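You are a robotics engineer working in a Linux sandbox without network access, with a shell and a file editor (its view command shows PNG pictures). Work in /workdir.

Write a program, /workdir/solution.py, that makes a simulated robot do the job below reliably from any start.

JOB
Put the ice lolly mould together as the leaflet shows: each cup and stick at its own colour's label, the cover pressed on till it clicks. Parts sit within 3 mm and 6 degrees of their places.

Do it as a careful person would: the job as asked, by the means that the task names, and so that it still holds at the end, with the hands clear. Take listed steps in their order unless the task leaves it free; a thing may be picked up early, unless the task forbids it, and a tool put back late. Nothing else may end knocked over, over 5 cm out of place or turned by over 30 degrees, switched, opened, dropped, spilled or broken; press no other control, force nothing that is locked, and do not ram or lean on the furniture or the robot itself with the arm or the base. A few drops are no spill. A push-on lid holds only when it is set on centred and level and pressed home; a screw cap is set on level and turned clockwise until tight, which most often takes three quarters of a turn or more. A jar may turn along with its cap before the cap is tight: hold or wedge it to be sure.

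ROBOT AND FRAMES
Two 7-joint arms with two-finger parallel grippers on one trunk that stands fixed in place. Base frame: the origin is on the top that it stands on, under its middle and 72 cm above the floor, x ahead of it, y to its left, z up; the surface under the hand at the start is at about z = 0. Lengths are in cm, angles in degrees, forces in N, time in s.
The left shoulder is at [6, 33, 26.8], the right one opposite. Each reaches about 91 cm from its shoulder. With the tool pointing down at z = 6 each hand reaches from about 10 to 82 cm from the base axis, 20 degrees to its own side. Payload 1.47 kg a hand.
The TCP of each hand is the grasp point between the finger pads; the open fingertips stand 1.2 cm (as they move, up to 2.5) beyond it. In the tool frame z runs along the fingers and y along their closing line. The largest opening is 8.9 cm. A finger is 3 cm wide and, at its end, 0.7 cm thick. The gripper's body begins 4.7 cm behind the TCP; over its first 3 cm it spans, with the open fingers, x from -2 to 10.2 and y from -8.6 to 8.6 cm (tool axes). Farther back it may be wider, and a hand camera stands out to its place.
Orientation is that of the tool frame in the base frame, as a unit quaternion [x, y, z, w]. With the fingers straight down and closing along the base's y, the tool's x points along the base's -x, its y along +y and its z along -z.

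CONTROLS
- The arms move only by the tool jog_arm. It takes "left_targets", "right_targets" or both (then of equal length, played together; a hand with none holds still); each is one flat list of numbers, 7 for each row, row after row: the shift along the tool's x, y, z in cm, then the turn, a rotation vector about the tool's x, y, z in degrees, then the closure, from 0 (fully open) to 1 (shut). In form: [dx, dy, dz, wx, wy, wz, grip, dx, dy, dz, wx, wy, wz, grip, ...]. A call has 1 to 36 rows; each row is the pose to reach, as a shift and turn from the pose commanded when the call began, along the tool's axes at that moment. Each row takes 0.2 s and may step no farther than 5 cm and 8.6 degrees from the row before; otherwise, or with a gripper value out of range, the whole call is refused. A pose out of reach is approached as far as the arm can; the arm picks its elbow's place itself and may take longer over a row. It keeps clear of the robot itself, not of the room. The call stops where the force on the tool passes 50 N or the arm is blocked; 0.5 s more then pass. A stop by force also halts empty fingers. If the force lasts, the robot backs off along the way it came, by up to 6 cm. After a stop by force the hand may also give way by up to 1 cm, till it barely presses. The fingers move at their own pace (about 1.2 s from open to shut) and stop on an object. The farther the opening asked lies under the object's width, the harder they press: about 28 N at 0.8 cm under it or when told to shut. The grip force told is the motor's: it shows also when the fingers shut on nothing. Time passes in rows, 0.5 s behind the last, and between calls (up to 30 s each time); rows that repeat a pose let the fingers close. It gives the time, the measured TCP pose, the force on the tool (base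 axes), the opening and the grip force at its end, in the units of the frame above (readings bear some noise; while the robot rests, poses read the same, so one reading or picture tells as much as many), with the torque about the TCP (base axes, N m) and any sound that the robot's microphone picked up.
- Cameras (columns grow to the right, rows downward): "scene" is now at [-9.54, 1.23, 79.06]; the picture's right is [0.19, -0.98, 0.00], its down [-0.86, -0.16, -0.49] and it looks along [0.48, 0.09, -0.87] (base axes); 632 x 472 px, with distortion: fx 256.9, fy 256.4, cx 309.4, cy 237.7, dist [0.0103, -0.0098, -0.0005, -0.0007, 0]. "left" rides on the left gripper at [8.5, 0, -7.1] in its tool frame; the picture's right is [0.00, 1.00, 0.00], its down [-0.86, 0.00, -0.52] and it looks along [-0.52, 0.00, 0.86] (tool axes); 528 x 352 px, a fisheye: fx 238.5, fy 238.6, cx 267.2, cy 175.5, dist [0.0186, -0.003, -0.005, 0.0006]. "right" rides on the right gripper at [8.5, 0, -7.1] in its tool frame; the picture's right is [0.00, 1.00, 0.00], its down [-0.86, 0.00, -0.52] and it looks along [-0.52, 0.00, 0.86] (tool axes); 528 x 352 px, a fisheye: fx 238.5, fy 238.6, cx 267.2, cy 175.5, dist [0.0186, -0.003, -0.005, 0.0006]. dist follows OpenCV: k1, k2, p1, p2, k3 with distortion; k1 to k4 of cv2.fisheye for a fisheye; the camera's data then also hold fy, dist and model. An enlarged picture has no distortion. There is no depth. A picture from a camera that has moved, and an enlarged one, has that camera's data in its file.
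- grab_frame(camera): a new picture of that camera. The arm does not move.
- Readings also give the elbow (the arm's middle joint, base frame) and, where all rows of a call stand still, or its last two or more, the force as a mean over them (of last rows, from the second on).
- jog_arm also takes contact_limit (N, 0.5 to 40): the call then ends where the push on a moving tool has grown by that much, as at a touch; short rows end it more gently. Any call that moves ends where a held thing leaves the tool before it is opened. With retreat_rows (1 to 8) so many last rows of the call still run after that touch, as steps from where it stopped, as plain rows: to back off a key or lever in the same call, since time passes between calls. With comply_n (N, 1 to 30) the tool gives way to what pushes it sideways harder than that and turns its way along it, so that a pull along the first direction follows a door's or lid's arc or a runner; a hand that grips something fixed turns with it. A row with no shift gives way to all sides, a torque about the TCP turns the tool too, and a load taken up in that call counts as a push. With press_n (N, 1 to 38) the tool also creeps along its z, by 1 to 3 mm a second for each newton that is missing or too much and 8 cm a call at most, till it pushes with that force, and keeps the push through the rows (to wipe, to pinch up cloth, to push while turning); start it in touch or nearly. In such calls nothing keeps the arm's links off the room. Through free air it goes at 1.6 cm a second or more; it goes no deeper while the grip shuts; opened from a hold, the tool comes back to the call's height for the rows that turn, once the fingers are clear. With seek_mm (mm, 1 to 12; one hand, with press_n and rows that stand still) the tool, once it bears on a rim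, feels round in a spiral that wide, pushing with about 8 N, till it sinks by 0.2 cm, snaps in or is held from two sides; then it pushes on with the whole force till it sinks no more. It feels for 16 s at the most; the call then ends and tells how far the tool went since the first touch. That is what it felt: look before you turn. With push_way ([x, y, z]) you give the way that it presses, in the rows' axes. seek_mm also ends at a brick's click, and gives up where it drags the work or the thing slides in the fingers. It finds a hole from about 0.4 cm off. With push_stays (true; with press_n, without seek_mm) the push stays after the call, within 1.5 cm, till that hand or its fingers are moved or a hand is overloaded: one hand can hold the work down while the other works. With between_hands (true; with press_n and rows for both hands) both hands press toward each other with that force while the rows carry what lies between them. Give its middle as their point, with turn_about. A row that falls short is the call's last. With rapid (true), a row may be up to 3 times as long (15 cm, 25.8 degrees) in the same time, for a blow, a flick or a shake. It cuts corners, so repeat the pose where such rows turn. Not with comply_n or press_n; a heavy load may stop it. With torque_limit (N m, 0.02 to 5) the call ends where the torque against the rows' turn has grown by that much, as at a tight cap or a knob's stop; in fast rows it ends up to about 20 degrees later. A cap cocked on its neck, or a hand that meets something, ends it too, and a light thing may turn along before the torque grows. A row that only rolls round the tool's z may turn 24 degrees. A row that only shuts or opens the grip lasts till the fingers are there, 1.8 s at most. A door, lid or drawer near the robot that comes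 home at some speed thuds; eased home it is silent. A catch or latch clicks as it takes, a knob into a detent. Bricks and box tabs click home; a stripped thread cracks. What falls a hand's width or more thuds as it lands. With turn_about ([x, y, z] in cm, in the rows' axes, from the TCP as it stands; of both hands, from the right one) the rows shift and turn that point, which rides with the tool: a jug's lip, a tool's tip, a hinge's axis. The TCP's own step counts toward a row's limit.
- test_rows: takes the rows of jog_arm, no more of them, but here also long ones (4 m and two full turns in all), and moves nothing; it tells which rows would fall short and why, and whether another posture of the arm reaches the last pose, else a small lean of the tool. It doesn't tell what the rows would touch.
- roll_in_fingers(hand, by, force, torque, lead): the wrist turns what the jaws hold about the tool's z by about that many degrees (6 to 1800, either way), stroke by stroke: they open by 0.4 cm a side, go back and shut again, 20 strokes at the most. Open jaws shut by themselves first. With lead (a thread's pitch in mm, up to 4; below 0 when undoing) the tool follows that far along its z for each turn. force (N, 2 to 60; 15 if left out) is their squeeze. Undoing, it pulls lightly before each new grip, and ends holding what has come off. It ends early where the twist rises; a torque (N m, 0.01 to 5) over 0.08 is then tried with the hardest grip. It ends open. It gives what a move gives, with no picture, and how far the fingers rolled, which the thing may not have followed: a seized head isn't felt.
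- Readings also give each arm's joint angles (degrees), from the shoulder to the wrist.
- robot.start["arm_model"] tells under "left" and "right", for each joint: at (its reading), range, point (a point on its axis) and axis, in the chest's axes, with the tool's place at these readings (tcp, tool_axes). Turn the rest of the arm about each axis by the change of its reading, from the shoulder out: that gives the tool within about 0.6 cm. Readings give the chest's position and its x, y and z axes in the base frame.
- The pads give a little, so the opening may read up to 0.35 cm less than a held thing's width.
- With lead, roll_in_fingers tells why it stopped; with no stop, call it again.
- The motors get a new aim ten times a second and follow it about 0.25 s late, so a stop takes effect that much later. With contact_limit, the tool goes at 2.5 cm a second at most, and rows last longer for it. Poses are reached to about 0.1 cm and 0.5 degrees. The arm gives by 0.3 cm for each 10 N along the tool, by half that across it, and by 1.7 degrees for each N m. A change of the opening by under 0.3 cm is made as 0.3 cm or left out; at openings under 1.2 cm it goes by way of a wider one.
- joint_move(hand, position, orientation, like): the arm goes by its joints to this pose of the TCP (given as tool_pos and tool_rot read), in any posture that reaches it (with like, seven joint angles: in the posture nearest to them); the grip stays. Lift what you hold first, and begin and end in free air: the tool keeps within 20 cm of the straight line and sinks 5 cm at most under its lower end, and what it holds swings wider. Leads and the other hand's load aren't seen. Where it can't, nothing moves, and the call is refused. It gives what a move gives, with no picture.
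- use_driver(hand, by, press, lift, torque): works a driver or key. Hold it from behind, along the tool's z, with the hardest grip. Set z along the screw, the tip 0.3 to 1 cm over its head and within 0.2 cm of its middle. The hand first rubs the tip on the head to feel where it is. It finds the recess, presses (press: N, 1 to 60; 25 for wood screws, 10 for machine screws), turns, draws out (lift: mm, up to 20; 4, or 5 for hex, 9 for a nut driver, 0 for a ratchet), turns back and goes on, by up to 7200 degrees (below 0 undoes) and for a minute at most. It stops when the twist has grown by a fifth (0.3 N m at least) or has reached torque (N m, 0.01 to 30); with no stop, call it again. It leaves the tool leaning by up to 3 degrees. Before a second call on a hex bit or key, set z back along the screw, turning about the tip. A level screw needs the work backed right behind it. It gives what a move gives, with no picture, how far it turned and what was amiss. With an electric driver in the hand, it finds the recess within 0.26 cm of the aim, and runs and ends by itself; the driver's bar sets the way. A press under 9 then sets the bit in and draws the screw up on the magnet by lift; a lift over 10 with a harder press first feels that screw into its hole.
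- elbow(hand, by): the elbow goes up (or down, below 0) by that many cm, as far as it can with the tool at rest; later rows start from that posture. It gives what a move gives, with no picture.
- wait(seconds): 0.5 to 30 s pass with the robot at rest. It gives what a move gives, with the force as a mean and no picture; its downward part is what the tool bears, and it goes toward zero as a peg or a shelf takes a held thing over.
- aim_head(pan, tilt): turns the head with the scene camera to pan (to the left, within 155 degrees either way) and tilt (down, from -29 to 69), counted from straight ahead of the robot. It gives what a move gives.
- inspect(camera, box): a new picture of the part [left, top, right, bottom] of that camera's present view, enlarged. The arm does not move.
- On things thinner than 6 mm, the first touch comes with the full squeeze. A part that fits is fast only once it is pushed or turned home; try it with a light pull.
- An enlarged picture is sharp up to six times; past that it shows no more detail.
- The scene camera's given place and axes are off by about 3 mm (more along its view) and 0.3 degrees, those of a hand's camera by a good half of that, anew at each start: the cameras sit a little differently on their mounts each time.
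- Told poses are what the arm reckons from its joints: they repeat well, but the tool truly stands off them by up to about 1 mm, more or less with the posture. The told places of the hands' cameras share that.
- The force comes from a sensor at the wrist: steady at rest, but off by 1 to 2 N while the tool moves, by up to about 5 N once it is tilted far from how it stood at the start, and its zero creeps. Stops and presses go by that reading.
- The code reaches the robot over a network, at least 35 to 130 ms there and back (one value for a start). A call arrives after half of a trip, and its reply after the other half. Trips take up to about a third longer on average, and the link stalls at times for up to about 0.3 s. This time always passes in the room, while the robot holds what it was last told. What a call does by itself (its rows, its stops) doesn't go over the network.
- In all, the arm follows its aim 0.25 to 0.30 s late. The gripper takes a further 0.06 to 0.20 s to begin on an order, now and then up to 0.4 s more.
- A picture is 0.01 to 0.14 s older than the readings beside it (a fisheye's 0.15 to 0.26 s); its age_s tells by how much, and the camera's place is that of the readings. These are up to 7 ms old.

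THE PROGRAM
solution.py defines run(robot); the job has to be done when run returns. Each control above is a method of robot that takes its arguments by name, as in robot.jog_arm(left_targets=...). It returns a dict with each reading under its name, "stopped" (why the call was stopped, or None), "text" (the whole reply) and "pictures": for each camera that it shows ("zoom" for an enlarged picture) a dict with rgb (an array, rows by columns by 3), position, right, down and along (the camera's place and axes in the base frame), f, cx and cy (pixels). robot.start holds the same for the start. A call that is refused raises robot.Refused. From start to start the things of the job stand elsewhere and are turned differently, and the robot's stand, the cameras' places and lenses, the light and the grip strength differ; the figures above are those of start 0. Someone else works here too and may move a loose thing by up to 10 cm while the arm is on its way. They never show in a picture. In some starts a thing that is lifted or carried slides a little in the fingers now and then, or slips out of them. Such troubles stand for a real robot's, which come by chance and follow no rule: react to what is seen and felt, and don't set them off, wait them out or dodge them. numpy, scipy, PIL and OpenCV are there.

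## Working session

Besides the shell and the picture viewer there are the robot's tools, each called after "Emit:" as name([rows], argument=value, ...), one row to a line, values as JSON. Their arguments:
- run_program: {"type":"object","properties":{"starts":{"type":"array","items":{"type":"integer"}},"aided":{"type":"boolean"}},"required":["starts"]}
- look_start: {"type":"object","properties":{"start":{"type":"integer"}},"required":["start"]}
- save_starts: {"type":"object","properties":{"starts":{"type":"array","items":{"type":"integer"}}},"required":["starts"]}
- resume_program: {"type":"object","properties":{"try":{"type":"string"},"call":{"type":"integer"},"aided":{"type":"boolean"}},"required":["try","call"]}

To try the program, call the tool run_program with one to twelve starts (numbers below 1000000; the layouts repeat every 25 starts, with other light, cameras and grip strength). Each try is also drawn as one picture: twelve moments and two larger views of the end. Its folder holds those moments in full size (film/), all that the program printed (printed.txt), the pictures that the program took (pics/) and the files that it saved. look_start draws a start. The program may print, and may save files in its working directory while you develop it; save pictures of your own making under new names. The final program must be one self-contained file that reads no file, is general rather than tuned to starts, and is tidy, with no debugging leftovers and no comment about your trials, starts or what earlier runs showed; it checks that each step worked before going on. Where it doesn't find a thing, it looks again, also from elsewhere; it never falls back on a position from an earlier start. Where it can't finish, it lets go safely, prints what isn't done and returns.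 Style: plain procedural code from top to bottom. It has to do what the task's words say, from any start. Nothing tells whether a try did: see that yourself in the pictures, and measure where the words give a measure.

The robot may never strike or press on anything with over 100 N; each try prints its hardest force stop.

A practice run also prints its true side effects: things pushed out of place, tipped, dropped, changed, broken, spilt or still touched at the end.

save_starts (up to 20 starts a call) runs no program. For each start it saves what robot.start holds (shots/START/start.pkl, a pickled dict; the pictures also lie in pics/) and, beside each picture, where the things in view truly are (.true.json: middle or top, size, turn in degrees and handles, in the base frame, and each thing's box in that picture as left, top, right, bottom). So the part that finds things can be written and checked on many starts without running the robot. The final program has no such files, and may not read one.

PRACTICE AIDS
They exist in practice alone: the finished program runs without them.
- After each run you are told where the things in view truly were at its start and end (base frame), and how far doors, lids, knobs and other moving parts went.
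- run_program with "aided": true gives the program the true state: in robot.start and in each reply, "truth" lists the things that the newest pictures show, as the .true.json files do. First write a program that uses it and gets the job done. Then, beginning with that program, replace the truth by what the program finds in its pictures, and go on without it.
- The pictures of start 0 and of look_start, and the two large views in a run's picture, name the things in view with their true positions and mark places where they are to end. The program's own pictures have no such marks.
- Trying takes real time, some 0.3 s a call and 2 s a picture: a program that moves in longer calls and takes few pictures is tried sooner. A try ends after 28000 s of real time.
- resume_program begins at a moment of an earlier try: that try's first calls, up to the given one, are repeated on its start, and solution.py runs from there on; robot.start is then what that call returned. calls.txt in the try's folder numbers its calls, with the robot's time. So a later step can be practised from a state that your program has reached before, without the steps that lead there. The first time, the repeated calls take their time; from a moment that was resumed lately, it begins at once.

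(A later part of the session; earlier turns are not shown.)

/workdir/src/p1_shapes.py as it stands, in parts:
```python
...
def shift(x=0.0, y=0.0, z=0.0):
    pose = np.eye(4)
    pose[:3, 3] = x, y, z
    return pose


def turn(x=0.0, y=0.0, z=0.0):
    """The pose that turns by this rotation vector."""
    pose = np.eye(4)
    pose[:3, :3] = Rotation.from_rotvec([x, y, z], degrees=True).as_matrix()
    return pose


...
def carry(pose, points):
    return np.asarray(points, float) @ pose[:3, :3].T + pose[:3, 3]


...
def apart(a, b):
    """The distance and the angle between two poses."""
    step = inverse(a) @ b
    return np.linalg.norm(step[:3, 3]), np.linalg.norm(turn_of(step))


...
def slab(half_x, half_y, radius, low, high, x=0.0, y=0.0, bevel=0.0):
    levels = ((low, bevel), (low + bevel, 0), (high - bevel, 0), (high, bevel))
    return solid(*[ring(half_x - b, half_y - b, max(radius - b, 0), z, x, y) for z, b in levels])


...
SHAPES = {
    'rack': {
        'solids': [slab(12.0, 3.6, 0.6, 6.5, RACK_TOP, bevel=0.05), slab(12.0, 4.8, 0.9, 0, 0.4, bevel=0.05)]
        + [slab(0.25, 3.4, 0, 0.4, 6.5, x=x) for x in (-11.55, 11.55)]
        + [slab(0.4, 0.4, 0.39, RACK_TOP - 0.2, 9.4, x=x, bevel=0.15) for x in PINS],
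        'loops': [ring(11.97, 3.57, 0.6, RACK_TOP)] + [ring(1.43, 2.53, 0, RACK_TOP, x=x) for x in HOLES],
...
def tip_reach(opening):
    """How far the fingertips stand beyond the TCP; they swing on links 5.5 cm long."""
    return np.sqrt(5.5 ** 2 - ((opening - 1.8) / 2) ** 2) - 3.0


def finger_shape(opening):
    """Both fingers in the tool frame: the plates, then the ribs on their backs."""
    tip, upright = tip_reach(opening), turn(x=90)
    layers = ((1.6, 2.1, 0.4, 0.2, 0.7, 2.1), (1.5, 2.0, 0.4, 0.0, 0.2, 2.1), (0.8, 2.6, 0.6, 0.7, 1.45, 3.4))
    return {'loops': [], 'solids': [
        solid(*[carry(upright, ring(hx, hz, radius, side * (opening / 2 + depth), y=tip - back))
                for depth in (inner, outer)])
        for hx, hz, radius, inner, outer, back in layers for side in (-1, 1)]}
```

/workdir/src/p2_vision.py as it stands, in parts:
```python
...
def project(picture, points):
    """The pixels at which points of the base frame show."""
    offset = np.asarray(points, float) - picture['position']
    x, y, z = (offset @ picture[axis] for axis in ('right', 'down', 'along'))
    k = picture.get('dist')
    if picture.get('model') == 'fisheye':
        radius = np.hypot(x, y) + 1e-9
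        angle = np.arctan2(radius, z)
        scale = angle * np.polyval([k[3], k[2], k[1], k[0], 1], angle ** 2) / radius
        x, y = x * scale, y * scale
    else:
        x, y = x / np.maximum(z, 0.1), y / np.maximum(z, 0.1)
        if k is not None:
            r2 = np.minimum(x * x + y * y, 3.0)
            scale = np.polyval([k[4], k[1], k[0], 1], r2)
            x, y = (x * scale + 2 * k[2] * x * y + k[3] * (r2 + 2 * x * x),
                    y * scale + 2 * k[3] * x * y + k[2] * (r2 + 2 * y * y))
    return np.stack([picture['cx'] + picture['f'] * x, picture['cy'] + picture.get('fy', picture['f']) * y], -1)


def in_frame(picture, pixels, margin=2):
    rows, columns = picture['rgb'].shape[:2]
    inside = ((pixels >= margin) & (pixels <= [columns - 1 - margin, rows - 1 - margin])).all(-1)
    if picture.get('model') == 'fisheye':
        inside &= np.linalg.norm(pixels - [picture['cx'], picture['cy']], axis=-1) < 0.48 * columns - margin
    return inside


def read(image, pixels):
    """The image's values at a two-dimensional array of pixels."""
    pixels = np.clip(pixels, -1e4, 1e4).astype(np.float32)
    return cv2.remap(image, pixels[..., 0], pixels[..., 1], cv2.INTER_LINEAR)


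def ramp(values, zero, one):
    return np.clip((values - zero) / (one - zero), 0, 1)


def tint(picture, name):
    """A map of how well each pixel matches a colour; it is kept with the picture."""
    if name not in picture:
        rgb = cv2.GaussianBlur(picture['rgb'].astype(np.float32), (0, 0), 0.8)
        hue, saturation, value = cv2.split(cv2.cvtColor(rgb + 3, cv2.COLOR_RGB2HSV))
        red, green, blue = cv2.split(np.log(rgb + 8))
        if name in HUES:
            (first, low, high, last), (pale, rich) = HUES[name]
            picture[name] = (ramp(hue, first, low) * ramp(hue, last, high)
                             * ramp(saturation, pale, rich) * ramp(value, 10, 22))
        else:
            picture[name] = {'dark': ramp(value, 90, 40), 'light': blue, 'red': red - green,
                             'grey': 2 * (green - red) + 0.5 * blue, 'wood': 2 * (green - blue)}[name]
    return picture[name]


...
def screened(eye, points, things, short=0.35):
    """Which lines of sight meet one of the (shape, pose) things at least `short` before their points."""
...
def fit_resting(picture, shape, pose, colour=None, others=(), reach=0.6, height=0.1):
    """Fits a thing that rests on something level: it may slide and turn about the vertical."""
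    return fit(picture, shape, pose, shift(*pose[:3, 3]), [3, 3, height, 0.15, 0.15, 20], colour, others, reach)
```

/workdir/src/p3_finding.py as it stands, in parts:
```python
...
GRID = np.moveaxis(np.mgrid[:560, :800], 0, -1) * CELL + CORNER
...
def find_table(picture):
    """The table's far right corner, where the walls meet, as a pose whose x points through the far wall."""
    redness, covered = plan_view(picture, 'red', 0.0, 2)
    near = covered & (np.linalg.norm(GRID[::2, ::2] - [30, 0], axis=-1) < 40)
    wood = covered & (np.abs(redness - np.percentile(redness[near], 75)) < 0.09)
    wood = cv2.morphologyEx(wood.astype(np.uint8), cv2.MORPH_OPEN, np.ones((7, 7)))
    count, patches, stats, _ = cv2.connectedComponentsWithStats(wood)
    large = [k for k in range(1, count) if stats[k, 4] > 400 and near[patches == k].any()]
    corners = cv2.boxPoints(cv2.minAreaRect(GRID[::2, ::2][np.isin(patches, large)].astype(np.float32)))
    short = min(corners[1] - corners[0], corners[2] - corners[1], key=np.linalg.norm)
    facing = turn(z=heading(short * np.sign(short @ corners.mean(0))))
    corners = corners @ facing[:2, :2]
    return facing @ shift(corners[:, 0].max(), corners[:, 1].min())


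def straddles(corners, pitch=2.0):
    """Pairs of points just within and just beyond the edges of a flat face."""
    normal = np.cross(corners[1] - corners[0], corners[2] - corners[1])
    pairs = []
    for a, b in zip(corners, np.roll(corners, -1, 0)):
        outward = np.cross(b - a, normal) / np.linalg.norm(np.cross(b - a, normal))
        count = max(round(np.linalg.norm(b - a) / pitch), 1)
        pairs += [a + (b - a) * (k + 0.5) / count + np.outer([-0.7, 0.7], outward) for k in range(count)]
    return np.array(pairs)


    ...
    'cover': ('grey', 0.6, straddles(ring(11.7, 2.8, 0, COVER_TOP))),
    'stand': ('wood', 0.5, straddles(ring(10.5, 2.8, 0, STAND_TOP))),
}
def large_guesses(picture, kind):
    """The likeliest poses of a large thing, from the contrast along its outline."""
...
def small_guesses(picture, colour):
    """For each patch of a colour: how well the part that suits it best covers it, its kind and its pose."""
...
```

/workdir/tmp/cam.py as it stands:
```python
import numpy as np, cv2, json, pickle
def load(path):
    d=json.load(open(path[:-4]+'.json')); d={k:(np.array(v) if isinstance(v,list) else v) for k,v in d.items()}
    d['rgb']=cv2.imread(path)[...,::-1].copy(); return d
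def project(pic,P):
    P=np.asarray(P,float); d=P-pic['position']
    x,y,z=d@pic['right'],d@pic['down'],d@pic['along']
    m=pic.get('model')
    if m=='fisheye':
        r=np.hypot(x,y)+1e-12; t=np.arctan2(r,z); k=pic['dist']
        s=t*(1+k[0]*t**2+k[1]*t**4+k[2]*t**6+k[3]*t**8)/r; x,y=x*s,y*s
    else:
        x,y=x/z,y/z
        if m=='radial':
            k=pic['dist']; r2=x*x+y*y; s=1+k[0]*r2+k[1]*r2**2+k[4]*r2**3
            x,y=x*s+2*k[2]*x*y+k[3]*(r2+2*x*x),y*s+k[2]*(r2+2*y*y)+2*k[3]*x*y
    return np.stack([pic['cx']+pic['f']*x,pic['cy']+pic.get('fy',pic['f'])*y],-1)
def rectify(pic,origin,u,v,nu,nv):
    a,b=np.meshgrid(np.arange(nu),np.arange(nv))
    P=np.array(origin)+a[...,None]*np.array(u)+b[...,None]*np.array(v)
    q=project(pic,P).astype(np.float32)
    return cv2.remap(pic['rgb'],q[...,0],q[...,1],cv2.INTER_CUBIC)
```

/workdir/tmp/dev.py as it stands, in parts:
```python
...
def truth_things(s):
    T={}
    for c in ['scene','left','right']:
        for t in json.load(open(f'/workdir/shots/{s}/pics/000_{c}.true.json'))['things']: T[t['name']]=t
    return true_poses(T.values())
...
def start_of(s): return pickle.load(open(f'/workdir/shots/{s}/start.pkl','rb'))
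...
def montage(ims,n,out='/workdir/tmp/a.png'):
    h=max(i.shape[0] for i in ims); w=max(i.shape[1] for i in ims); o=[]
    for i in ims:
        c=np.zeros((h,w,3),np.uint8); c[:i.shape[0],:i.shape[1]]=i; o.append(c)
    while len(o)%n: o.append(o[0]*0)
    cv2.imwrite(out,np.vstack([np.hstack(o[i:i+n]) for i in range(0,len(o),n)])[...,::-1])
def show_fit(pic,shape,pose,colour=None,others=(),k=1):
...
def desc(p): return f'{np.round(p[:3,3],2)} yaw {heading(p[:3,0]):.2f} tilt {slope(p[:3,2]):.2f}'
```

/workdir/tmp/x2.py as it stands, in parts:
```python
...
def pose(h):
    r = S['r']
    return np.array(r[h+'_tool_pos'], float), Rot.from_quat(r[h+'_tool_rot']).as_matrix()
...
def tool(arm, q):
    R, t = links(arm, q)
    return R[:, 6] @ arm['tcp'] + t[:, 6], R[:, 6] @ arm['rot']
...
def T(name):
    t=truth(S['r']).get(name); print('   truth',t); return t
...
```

View /workdir/tmp/a.png

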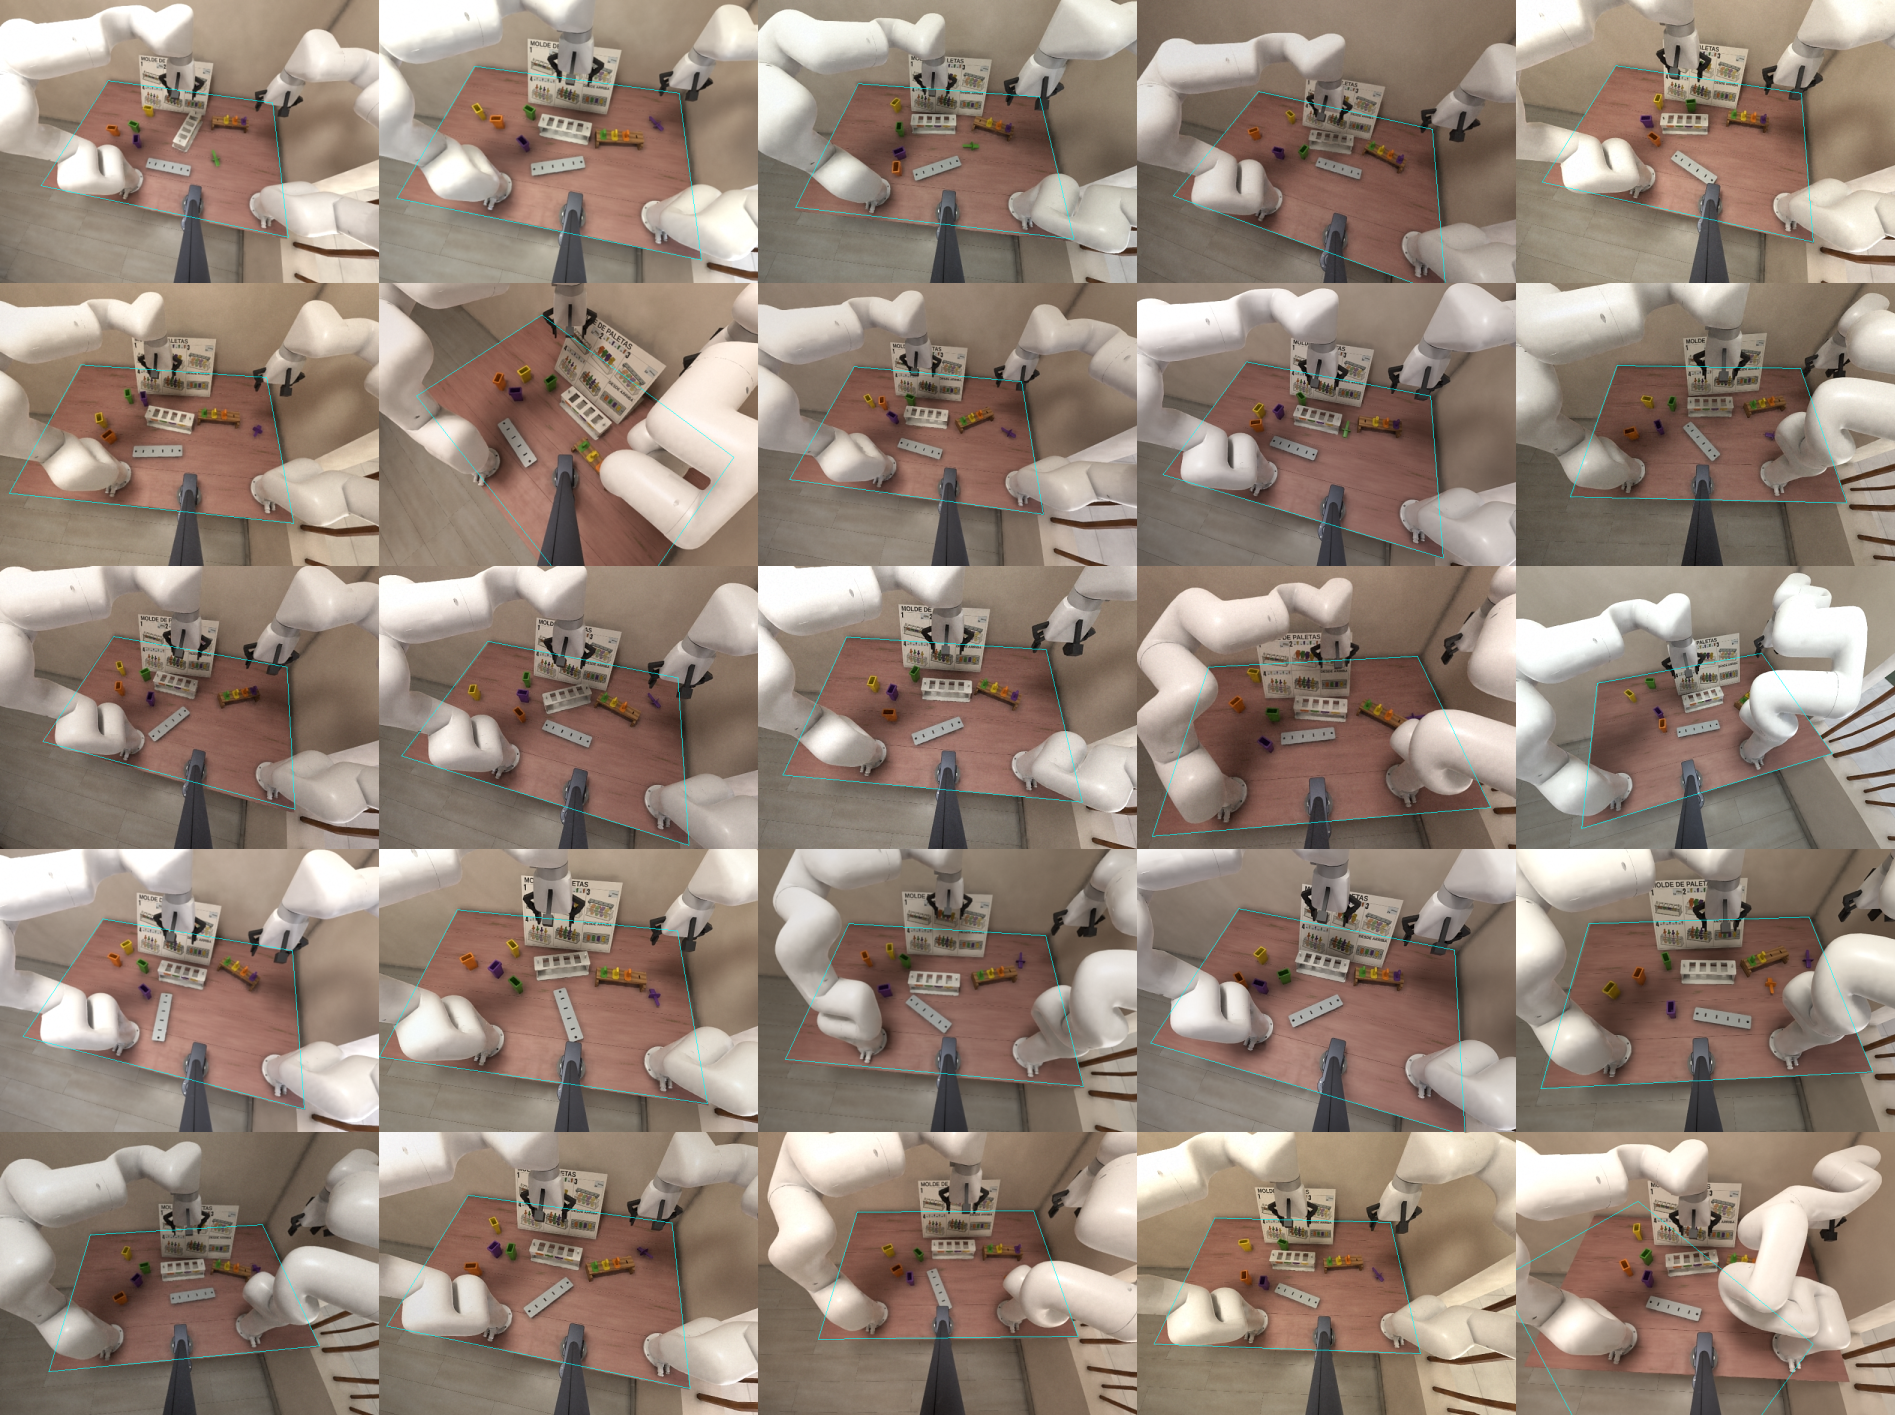

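```bash
cd /workdir && python3 - <<'E'
s=open('src/p2_vision.py').read()
s=s.replace("'wood': 2 * (green - blue)}","'wood': ramp(green - blue, 0.3, 0.5)}").replace("'light': blue, ","")
open('src/p2_vision.py','w').write(s)
s=open('src/p3_finding.py').read()
a=s.index("    count, patches, stats, _ ="); b=s.index("def straddles")
s=s[:a]+'''    _, patches, stats, _ = cv2.connectedComponentsWithStats(wood)
    points = GRID[::2, ::2][(patches > 0) & (stats[patches, 4] > 300)]

    def sharpness(yaw):
        along = points @ turn(z=yaw)[:2, :2] + np.random.default_rng(0).uniform(-0.25, 0.25, points.shape)
        return sum(np.square(np.diff(np.histogram(a, np.arange(-200, 200))[0])).sum() for a in along.T)

    yaw = max(np.arange(-90, 0), key=sharpness)
    facing = min(turn(z=yaw), turn(z=yaw + 90), key=lambda pose: np.ptp(points @ pose[:2, 0]))
    points = points @ facing[:2, :2]
    return facing @ shift(points[:, 0].max(), points[:, 1].min())


'''+s[b:]
s=s.replace("('wood', 0.5,","('wood', 0.7,")
open('src/p3_finding.py','w').write(s)
E
cat > tmp/t7.py <<'E'
exec(open('/workdir/tmp/dev.py').read())
def err(p,t):
    d=min((apart(t,p@turn(z=a)) for a in (0,180)),key=lambda x:x[1]); return f'{d[0]:.1f}cm {d[1]:.0f}d'
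for s in range(25):
    pic=start_of(s)['pictures']['scene']; T=truth_things(s); t0=time.time()
    tb=find_table(pic); G=large_guesses(pic,'stand'); o=[]
    for sc,p in G[:2]:
        p2,q=fit_resting(pic,SHAPES['stand'],p,'wood',reach=1.2,height=.3); o.append(f'{sc:.2f}/{q:.2f} {err(p,T["stand"])} {err(p2,T["stand"])}')
    print('start',s,'table',desc(tb)[:30],'stand',' | '.join(o))
    for c in COLOURS:
        o=[]
        for opts in small_guesses(pic,c):
            sc,k,p=opts[0]
            mid=carry(p,[0,0,4.2])
            if screened(pic['position'],mid[None],[(SHAPES['leaflet'],T['leaflet'])],-2)[0]: continue
            p2,q=fit_resting(pic,SHAPES[k],p,c,reach=1.0,height=.3)
            o.append(f'{k} {sc:.2f}/{q:.2f} {err(p2,T[c+" "+k]) if c+" "+k in T else "-"}')
        if len(o)!=2 or any(float(x.split()[2][:-2])>1.5 or float(x.split()[3][:-1])>15 or float(x.split()[1][:4])<.7 for x in o if '-' not in x): print('     ',c,' | '.join(o))
print(time.time()-t0)
E
python3 tmp/t7.py
```

```text
start 0 table [ 75.23 -44.02   0.  ] yaw -1. stand 0.55/0.42 0.6cm 7d 1.2cm 1d | 0.54/0.26 4.1cm 4d 4.0cm 2d
      purple cup 0.76/0.88 0.5cm 5d | stick 0.68/0.76 0.8cm 2d
      orange cup 0.85/0.79 0.6cm 3d | stick 0.80/0.85 0.7cm 2d | stick 0.32/0.37 80.5cm 104d | stick 0.21/0.27 72.1cm 104d
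start 1 table [ 74. -48.   0.] yaw 0.00 tilt stand 0.77/0.49 0.6cm 1d 0.2cm 0d | 0.59/0.34 2.4cm 4d 0.7cm 1d
start 2 table [ 75.5 -52.5   0. ] yaw 0.00 t stand 0.56/0.27 4.8cm 2d 4.6cm 2d | 0.55/0.42 0.6cm 8d 0.9cm 1d
start 3 table [ 73.5 -43.    0. ] yaw 0.00 t stand 0.55/0.43 1.4cm 4d 0.8cm 1d | 0.52/0.26 4.3cm 1d 4.0cm 1d
      purple cup 0.78/0.96 1.2cm 3d | stick 0.67/0.79 0.8cm 1d
start 4 table [ 75. -43.   0.] yaw 0.00 tilt stand 0.61/0.55 0.9cm 3d 0.3cm 1d | 0.52/0.20 4.9cm 3d 4.4cm 2d
      yellow cup 0.85/0.93 0.4cm 4d | stick 0.89/0.76 0.2cm 1d | stick 0.21/0.15 8.0cm 122d
      purple cup 0.76/0.97 0.1cm 2d | stick 0.63/0.74 0.4cm 4d
      orange cup 0.84/0.67 0.3cm 6d | stick 0.78/0.83 0.4cm 1d | stick 0.24/0.25 75.0cm 105d
start 5 table [ 73.5 -42.5   0. ] yaw 0.00 t stand 0.71/0.58 1.5cm 0d 0.4cm 1d | 0.60/0.16 57.6cm 45d 57.4cm 46d
      purple cup 0.67/0.73 3.8cm 84d | stick 0.68/0.50 2.3cm 110d
      orange cup 0.91/0.62 0.6cm 8d | stick 0.24/0.40 70.6cm 105d | stick 0.75/0.90 0.6cm 2d
start 6 table [ 10. -70.   0.] yaw -45.00 ti stand 0.46/0.27 9.1cm 2d 9.1cm 14d | 0.44/0.29 0.2cm 2d 0.6cm 2d
      purple cup 0.72/0.89 0.8cm 4d
      orange cup 0.91/0.71 0.5cm 4d
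start 7 table [ 74.5 -43.    0. ] yaw 0.00 t stand 0.77/0.56 0.2cm 2d 0.2cm 0d | 0.60/0.22 5.9cm 2d 5.1cm 1d
      purple cup 0.82/0.96 0.2cm 2d | stick 0.68/0.80 0.2cm 1d
      orange cup 0.86/0.81 0.5cm 7d | stick 0.72/0.86 0.2cm 6d | stick 0.24/0.38 71.1cm 106d
start 8 table [ 74.5 -42.5   0. ] yaw 0.00 t stand 0.53/0.36 6.3cm 3d 6.3cm 3d | 0.53/0.42 0.6cm 3d 0.3cm 2d
      purple cup 0.80/0.97 0.4cm 2d | stick 0.69/0.83 0.3cm 3d
start 9 table [ 75.  -62.5   0. ] yaw 0.00 t stand 0.67/0.60 1.5cm 1d 0.8cm 1d | 0.58/0.60 1.7cm 2d 0.8cm 1d
      purple cup 0.74/0.71 0.4cm 4d | stick 0.51/0.43 9.0cm 114d
      orange cup 0.93/0.53 0.2cm 2d | stick 0.78/0.79 0.5cm 1d | stick 0.24/0.29 55.5cm 104d | stick 0.34/0.36 63.4cm 105d | stick 0.26/0.31 73.9cm 106d
start 10 table [ 75.5 -44.    0. ] yaw 0.00 t stand 0.66/0.51 0.7cm 4d 0.6cm 1d | 0.63/0.28 4.2cm 4d 4.2cm 1d
      purple cup 0.74/0.88 0.4cm 2d | stick 0.68/0.65 0.9cm 8d
      orange cup 0.88/0.76 0.4cm 4d | stick 0.71/0.86 0.9cm 7d | stick 0.23/0.33 72.7cm 105d | stick 0.44/0.46 7.1cm 58d
start 11 table [ 74.5 -42.5   0. ] yaw 0.00 t stand 0.69/0.52 0.7cm 4d 0.2cm 1d | 0.50/0.52 2.8cm 2d 0.2cm 1d
start 12 table [ 74.5 -53.    0. ] yaw 0.00 t stand 0.61/0.39 0.5cm 3d 0.2cm 1d | 0.54/0.26 5.1cm 3d 4.1cm 1d
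start 13 table [ 74.  -62.5   0. ] yaw 0.00 t stand 0.61/0.35 1.2cm 2d 0.5cm 0d | 0.48/0.22 3.6cm 2d 3.7cm 0d
      purple cup 0.71/0.64 0.5cm 3d | stick 0.41/0.55 10.3cm 152d
      orange cup 0.92/0.83 0.5cm 6d | stick 0.67/0.48 2.8cm 128d | stick 0.39/0.26 48.5cm 67d
start 14 table [ 74.5 -72.    0. ] yaw 0.00 t stand 0.42/0.16 60.0cm 69d 60.4cm 62d | 0.40/0.13 65.2cm 63d 65.7cm 63d
      yellow cup 0.89/0.96 0.8cm 1d | stick 0.56/0.55 2.4cm 89d
      purple cup 0.72/0.56 0.4cm 7d
      green cup 0.87/0.89 0.4cm 3d | stick 0.69/0.56 1.4cm 88d
      orange cup 0.75/0.93 0.8cm 2d
start 15 table [ 74.5 -43.    0. ] yaw 0.00 t stand 0.58/0.36 0.4cm 1d 0.2cm 1d | 0.52/0.24 57.8cm 19d 56.2cm 16d
      yellow cup 0.83/0.70 2.1cm 87d | stick 0.89/0.78 0.2cm 0d
start 16 table [ 74.5 -48.    0. ] yaw 0.00 t stand 0.78/0.66 0.5cm 0d 0.2cm 0d | 0.55/0.65 3.0cm 0d 0.2cm 0d
start 17 table [ 75.5 -53.5   0. ] yaw 0.00 t stand 0.67/0.60 0.3cm 1d 0.8cm 0d | 0.56/0.14 49.8cm 55d 49.9cm 49d
      orange cup 0.84/0.69 0.4cm 4d | stick 0.82/0.84 0.9cm 0d | stick 0.23/0.32 60.4cm 104d | stick 0.31/0.23 67.9cm 105d
start 18 table [ 69.  -47.5   0. ] yaw 0.00 t stand 0.62/0.33 0.9cm 4d 0.2cm 2d | 0.60/0.19 5.4cm 1d 4.3cm 0d
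      orange cup 0.70/0.54 3.3cm 86d | stick 0.86/0.87 0.5cm 2d
start 19 table [ 75.  -63.5   0. ] yaw 0.00 t stand 0.71/0.62 1.4cm 1d 0.9cm 1d | 0.60/0.62 1.8cm 2d 0.9cm 1d
      yellow cup 0.86/0.69 1.3cm 4d | stick 0.53/0.41 2.7cm 106d
      purple cup 0.77/0.57 0.8cm 4d | stick 0.69/0.81 0.8cm 1d
      orange cup 0.88/0.64 1.2cm 4d | stick 0.84/0.90 0.8cm 1d | stick 0.33/0.45 48.1cm 117d | stick 0.39/0.29 18.1cm 115d | stick 0.25/0.36 17.0cm 121d
start 20 table [ 74.5 -62.5   0. ] yaw 0.00 t stand 0.64/0.46 1.6cm 1d 0.5cm 1d | 0.49/0.30 2.1cm 5d 1.2cm 2d
      purple cup 0.77/0.83 0.4cm 2d | stick 0.64/0.45 6.7cm 72d
      orange cup 0.92/0.74 0.5cm 2d | stick 0.79/0.89 0.5cm 1d | stick 0.25/0.27 66.5cm 105d | stick 0.24/0.26 53.8cm 109d | stick 0.22/0.34 74.4cm 105d
start 21 table [ 75.  -43.5   0. ] yaw 0.00 t stand 0.73/0.63 0.4cm 1d 0.6cm 0d | 0.57/0.18 5.0cm 2d 5.7cm 0d
      purple cup 0.79/0.97 0.4cm 3d | stick 0.64/0.88 0.6cm 0d
      orange cup 0.87/0.70 0.4cm 5d | stick 0.80/0.88 0.5cm 4d | stick 0.29/0.21 66.2cm 106d
start 22 table [ 75.5 -62.5   0. ] yaw 0.00 t stand 0.70/0.33 61.0cm 61d 62.1cm 62d | 0.56/0.50 0.8cm 7d 0.9cm 0d
      yellow cup 0.80/0.79 0.5cm 0d | stick 0.88/0.86 0.7cm 4d | stick 0.24/0.13 4.5cm 84d
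      purple stick 0.73/0.84 60.0cm 13d | stick 0.66/0.79 0.6cm 4d
      green cup 0.68/0.78 0.6cm 5d | stick 0.75/0.75 0.8cm 3d
      orange cup 0.91/0.62 0.3cm 5d | stick 0.36/0.43 50.0cm 123d | stick 0.29/0.44 62.1cm 113d | stick 0.37/0.36 17.6cm 126d
start 23 table [ 74.5 -43.    0. ] yaw 0.00 t stand 0.76/0.60 0.9cm 1d 0.1cm 2d | 0.49/0.12 59.9cm 65d 58.1cm 61d
      yellow cup 0.85/0.87 0.7cm 3d | stick 0.87/0.89 0.1cm 0d | stick 0.21/0.15 3.9cm 114d
      purple stick 0.71/0.50 57.8cm 152d | stick 0.59/0.71 0.3cm 1d
      orange cup 0.92/0.67 0.4cm 3d | cup 0.16/0.54 113.1cm 101d | stick 0.28/0.38 74.5cm 104d | stick 0.66/0.89 0.2cm 3d | cup 0.43/0.54 125.1cm 180d | stick 0.41/0.30 7.0cm 21d
start 24 table [ 75.  -53.5   0. ] yaw 0.00 t stand 0.50/0.12 52.0cm 50d 52.2cm 41d | 0.47/0.21 55.7cm 25d 57.7cm 27d
      yellow cup 0.77/0.77 1.4cm 17d | stick 0.60/0.57 0.3cm 2d
      purple cup 0.72/0.85 0.2cm 1d
      orange cup 0.87/0.82 0.5cm 1d | stick 0.30/0.32 59.9cm 108d | stick 0.45/0.34 64.5cm 105d
0.5291564464569092
```

```bash
cd /workdir && python3 - <<'E'
s=open('src/p1_shapes.py').read()
s=s.replace("layers = ((1.6, 2.1, 0.4, 0.2, 0.7, 2.1), (1.5, 2.0, 0.4, 0.0, 0.2, 2.1),","layers = ((1.59, 2.1, 0.4, 0.2, 0.69, 2.1), (1.51, 2.0, 0.4, 0.0, 0.2, 2.11),")
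open('src/p1_shapes.py','w').write(s)
E
cat > tmp/t8.py <<'E'
exec(open('/workdir/tmp/dev.py').read())
np.set_printoptions(precision=2,suppress=True,linewidth=200)
def quat_pose(r,h):
    p=shift(*r[h+'_tool_pos']); p[:3,:3]=Rotation.from_quat(r[h+'_tool_rot']).as_matrix(); return p
E0,E1,O=[],[],[]; ims=[]
for s in range(25):
    st=start_of(s); T=truth_things(s)
    for h in ('left','right'):
        pic=st['pictures'][h]; tool=quat_pose(st,h); w=st[h+'_grip_width']
        rear=[({'solids':[slab(4,10,0,-8,tip_reach(w)-3.8)]},tool)]
        p,q=fit(pic,finger_shape(w),tool,tool,[.3,.3,.3,.02,.02,.02],'dark',rear,reach=.5)
        off=p[:3,3]-tool[:3,3]; O.append(off@tool[:3,:3])
        if len(ims)<6 and s%3==0: ims.append(show_fit(pic,finger_shape(w),p,'dark',rear,2)[380:,:])
        pic2={k:v for k,v in pic.items()}; pic2['position']=pic['position']-off
        line=''
        for k in ('rack','cover'):
            a,qa=fit_resting(pic,SHAPES[k],T[k],others=[(finger_shape(w),tool)],height=.5); b,qb=fit_resting(pic2,SHAPES[k],T[k],others=[(finger_shape(w),tool)],height=.5)
            px=project(pic,carry(T[k],[[-12,0,2],[12,0,2]]))
            if min(qa,qb)>.85 and in_frame(pic,px).all():
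                E0.append((a-T[k])[:3,3]@tool[:3,:3]); E1.append((b-T[k])[:3,3]@tool[:3,:3]); line+=f' {k} {E0[-1]} -> {E1[-1]}'
        if s<8: print(s,h,w,round(q,2),O[-1],line)
for n,E in (('offsets',O),('raw',E0),('cal',E1)): print(n,len(E),np.mean(E,0),np.std(E,0))
montage(ims,2)
E
python3 tmp/t8.py
```

```text
0 left 8.9 0.0 [0. 0. 0.] 
0 right 8.9 1.0 [-0.02  0.05  0.02]  rack [-0.09  0.3   0.13] -> [-0.08  0.26  0.12]
1 left 8.88 1.0 [ 0.1   0.14 -0.27]  rack [ 0.22  0.16 -0.15] -> [0.13 0.02 0.07]
1 right 8.88 0.96 [0.06 0.24 0.26] 
2 left 8.88 1.0 [0.07 0.04 0.05]  rack [ 0.18 -0.02  0.12] -> [ 0.11 -0.05  0.07]
2 right 8.88 0.94 [ 0.13 -0.14 -0.26]  rack [ 0.1  -0.17  0.08] -> [ 0.05 -0.14  0.21] cover [ 0.12 -0.17  0.  ] -> [-0.02 -0.14  0.1 ]
3 left 8.88 1.0 [-0.21  0.2   0.06]  rack [-0.18  0.18  0.21] -> [ 0.02 -0.02  0.17] cover [-0.23  0.17  0.14] -> [-0.02 -0.03  0.1 ]
3 right 8.88 1.0 [ 0.02  0.18 -0.02]  rack [-0.05  0.21  0.06] -> [-0.07  0.02  0.07] cover [-0.05  0.02 -0.11] -> [-0.06 -0.17 -0.1 ]
4 left 8.88 0.95 [ 0.22  0.14 -0.06]  rack [0.1  0.02 0.02] -> [-0.12 -0.13  0.07]
4 right 8.88 1.0 [ 0.22 -0.04 -0.08]  rack [-0.05 -0.21  0.24] -> [-0.25 -0.2   0.28]
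5 left 8.88 1.0 [ 0.15 -0.09 -0.15]  rack [ 0.11 -0.17 -0.01] -> [-0.04 -0.08  0.12]
5 right 8.88 1.0 [-0.06 -0.27  0.09]  rack [-0.02 -0.26  0.05] -> [0.02 0.07 0.  ]
6 left 8.88 1.0 [ 0.04 -0.06  0.15] 
6 right 8.88 1.0 [ 0.24 -0.05 -0.1 ]  rack [0.28 0.15 0.07] -> [0.05 0.16 0.13]
7 left 8.88 1.0 [ 0.07  0.11 -0.08]  rack [ 0.02 -0.06 -0.01] -> [-0.05 -0.17  0.06]
7 right 8.88 1.0 [ 0.15  0.14 -0.01]  rack [0.18 0.18 0.04] -> [0.04 0.04 0.04]
offsets 50 [ 0.03 -0.01 -0.  ] [0.13 0.14 0.15]
raw 50 [ 0.03 -0.08  0.09] [0.14 0.19 0.14]
cal 50 [-0.   -0.07  0.1 ] [0.09 0.13 0.08]
```

View /workdir/tmp/a.png

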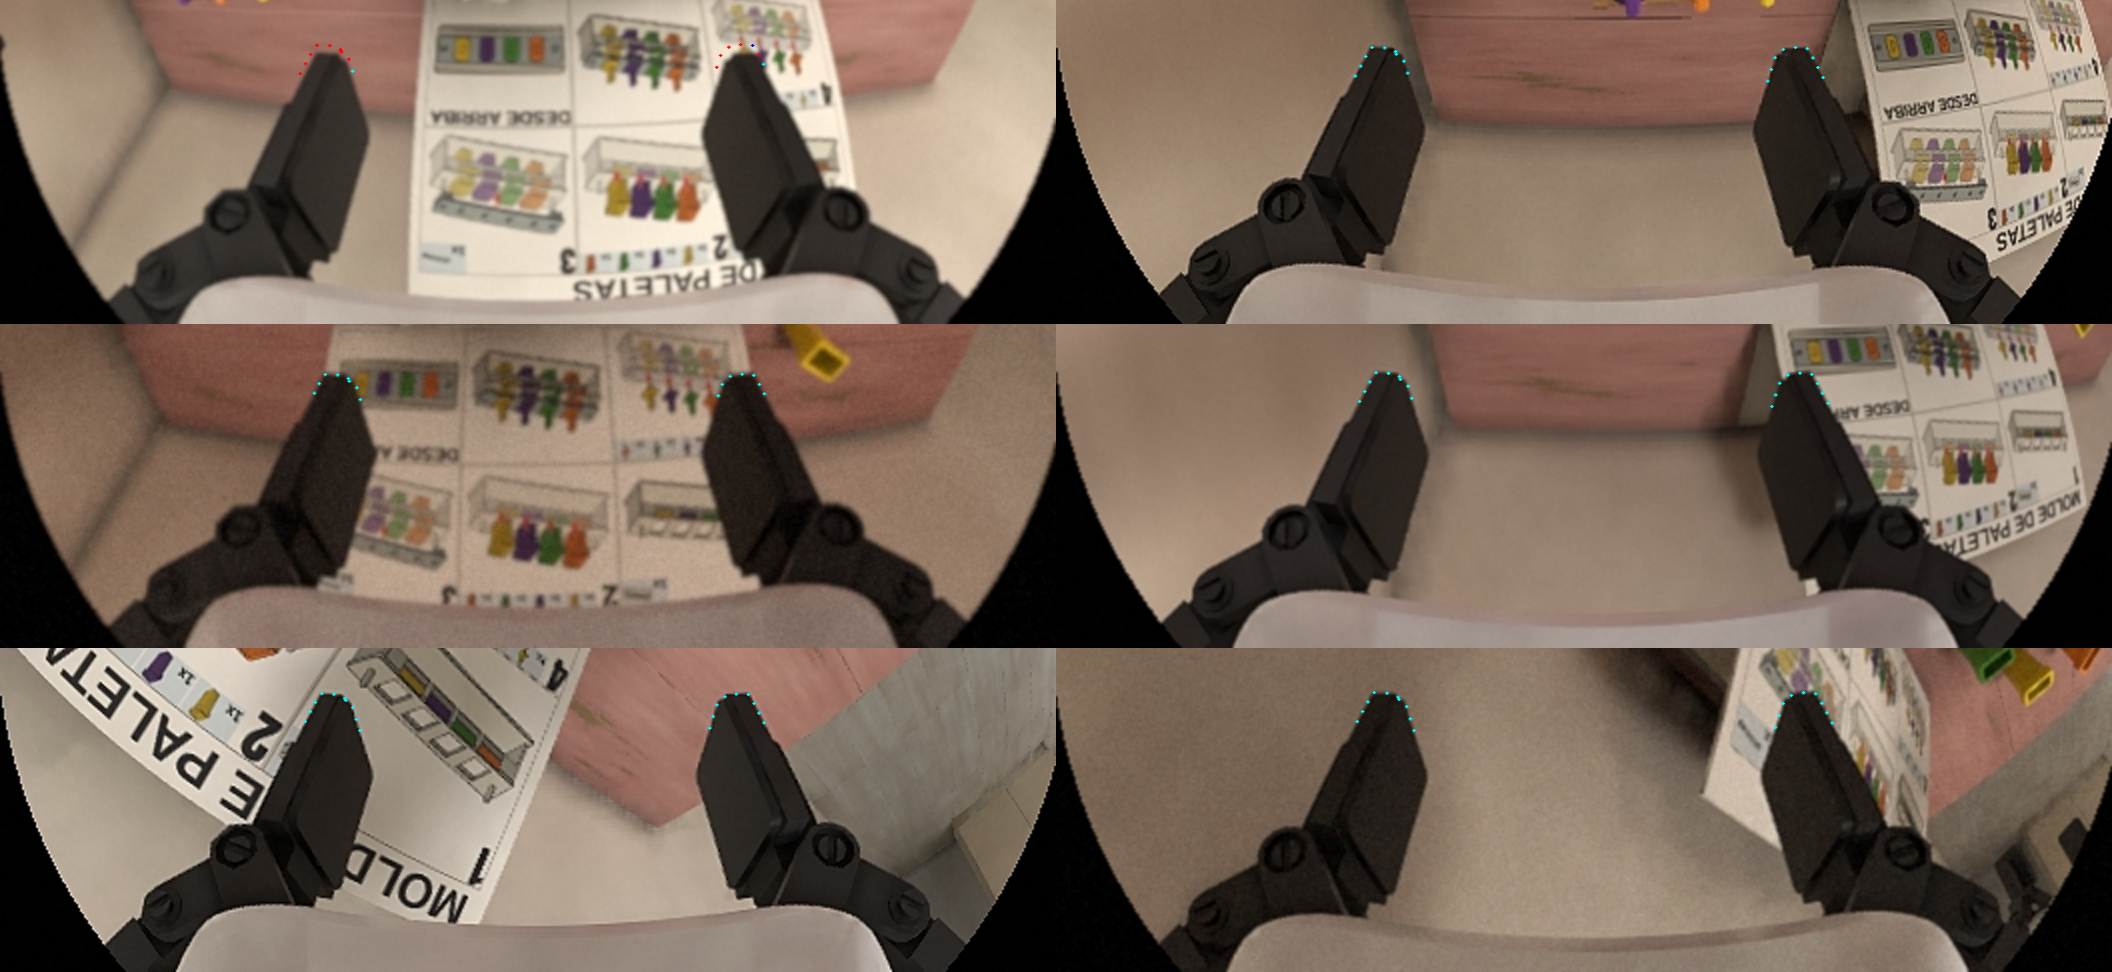

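```bash
cd /workdir && sed -i "s/rear=\[({'solids':\[slab(4,10,0,-8,tip_reach(w)-3.8)\]},tool)\]/rear=[]/; s/if s<8:/if s<2:/" tmp/t8.py && python3 tmp/t8.py
```

```text
0 left 8.9 0.62 [-0.1   0.04 -0.19] 
0 right 8.9 0.62 [-0.01  0.05  0.02]  rack [-0.09  0.3   0.13] -> [-0.08  0.26  0.11]
1 left 8.88 0.66 [ 0.09  0.13 -0.27]  rack [ 0.22  0.16 -0.15] -> [0.14 0.03 0.06]
1 right 8.88 0.52 [0.08 0.24 0.24] 
offsets 50 [ 0.03 -0.01 -0.01] [0.13 0.14 0.15]
raw 50 [ 0.03 -0.08  0.09] [0.14 0.19 0.14]
cal 50 [ 0.   -0.07  0.1 ] [0.09 0.13 0.08]
```

View /workdir/tmp/a.png

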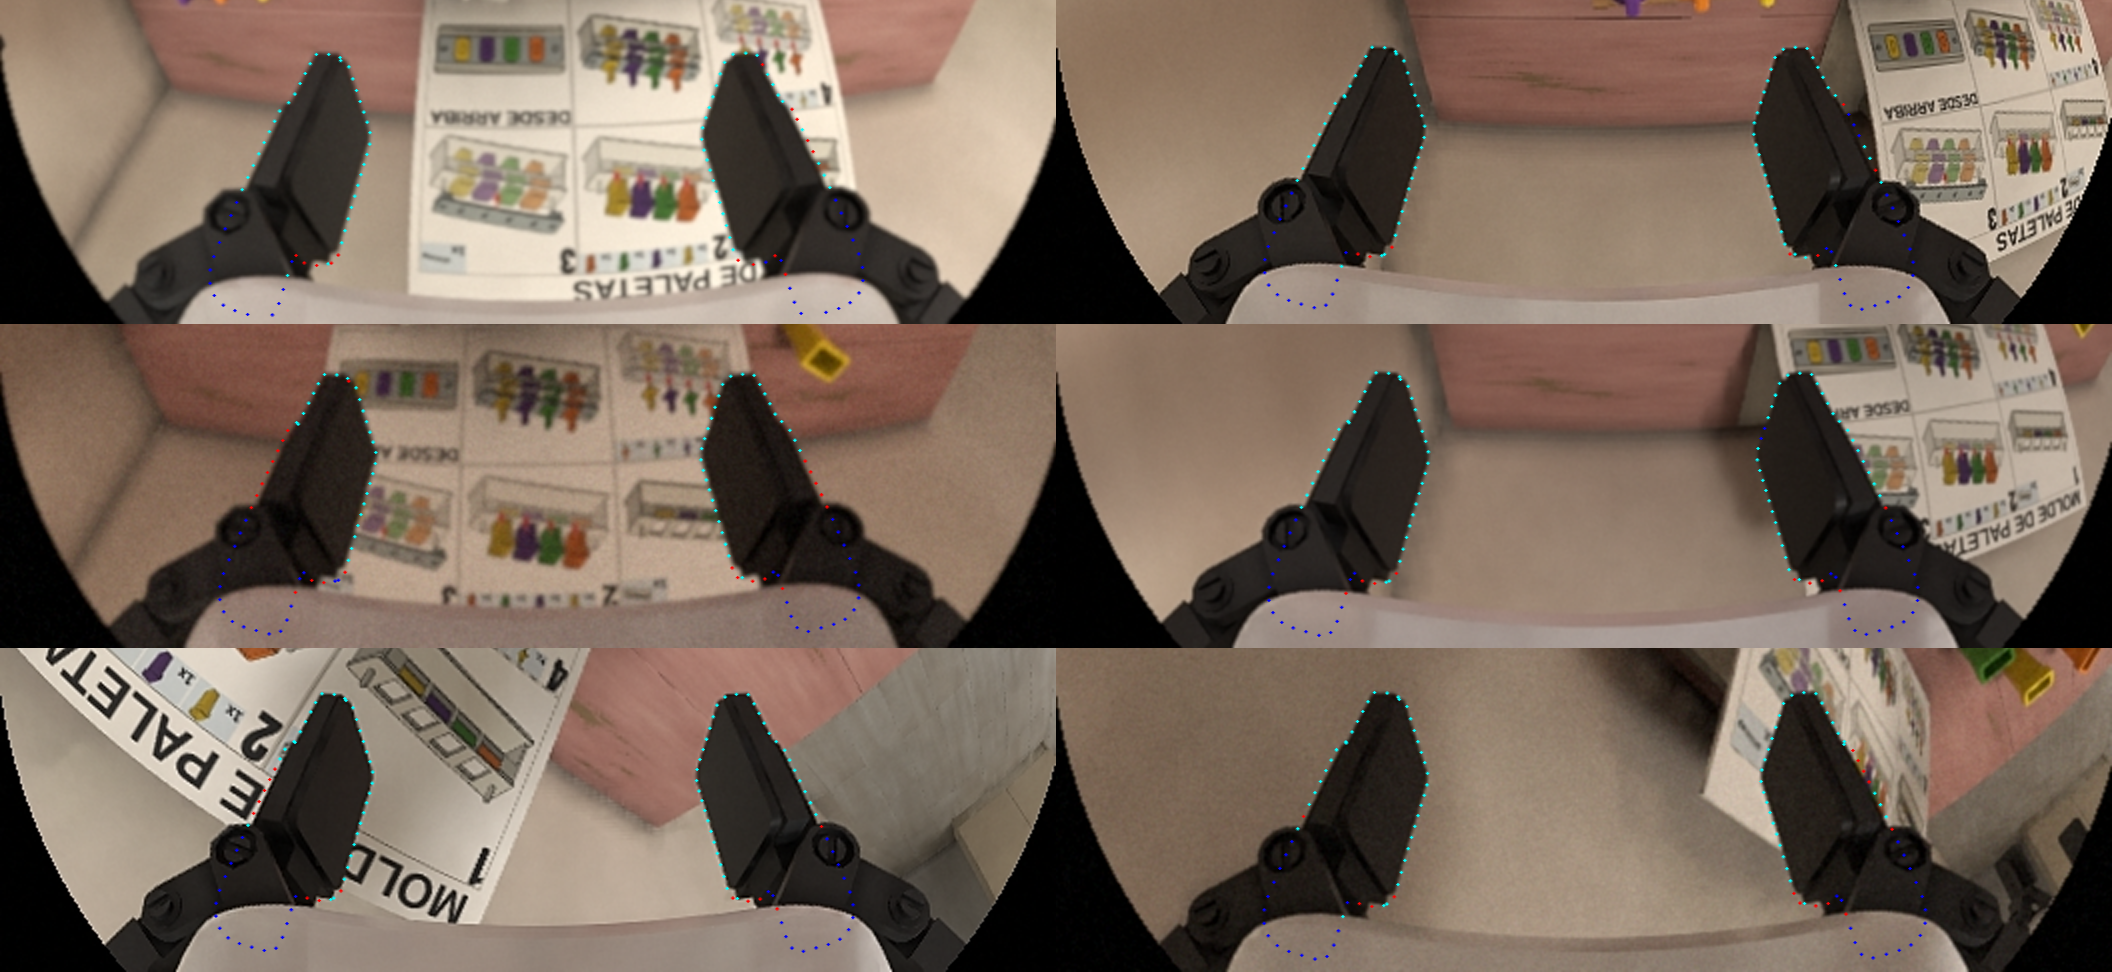

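```bash
cd /workdir && python3 - <<'E'
s=open('src/p2_vision.py').read()
s=s.replace("""    return np.stack([picture['cx'] + picture['f'] * x, picture['cy'] + picture.get('fy', picture['f']) * y], -1)
""","""    return np.stack([picture['cx'] + picture['f'] * x, picture['cy'] + picture.get('fy', picture['f']) * y], -1) - 0.5
""")
open('src/p2_vision.py','w').write(s)
E
python3 tmp/t8.py | tail -3; cat > tmp/t9.py <<'E'
exec(open('/workdir/tmp/dev.py').read())
E=[]
for s in range(25):
    pic=start_of(s)['pictures']['scene']; T=truth_things(s)
    for k in ('rack','cover'):
        p,q=fit_resting(pic,SHAPES[k],T[k],reach=1.2); E.append(project(pic,p[:3,3])-project(pic,T[k][:3,3]))
print(np.mean(E,0),np.std(E,0)/5)
E
python3 tmp/t9.py
```

```text
offsets 50 [ 0.01  0.02 -0.02] [0.13 0.14 0.15]
raw 50 [-0.04  0.01  0.04] [0.14 0.2  0.14]
cal 50 [-0.05 -0.01  0.07] [0.09 0.13 0.08]
[0.03119551 0.1063596 ] [0.19565844 0.21166013]
```

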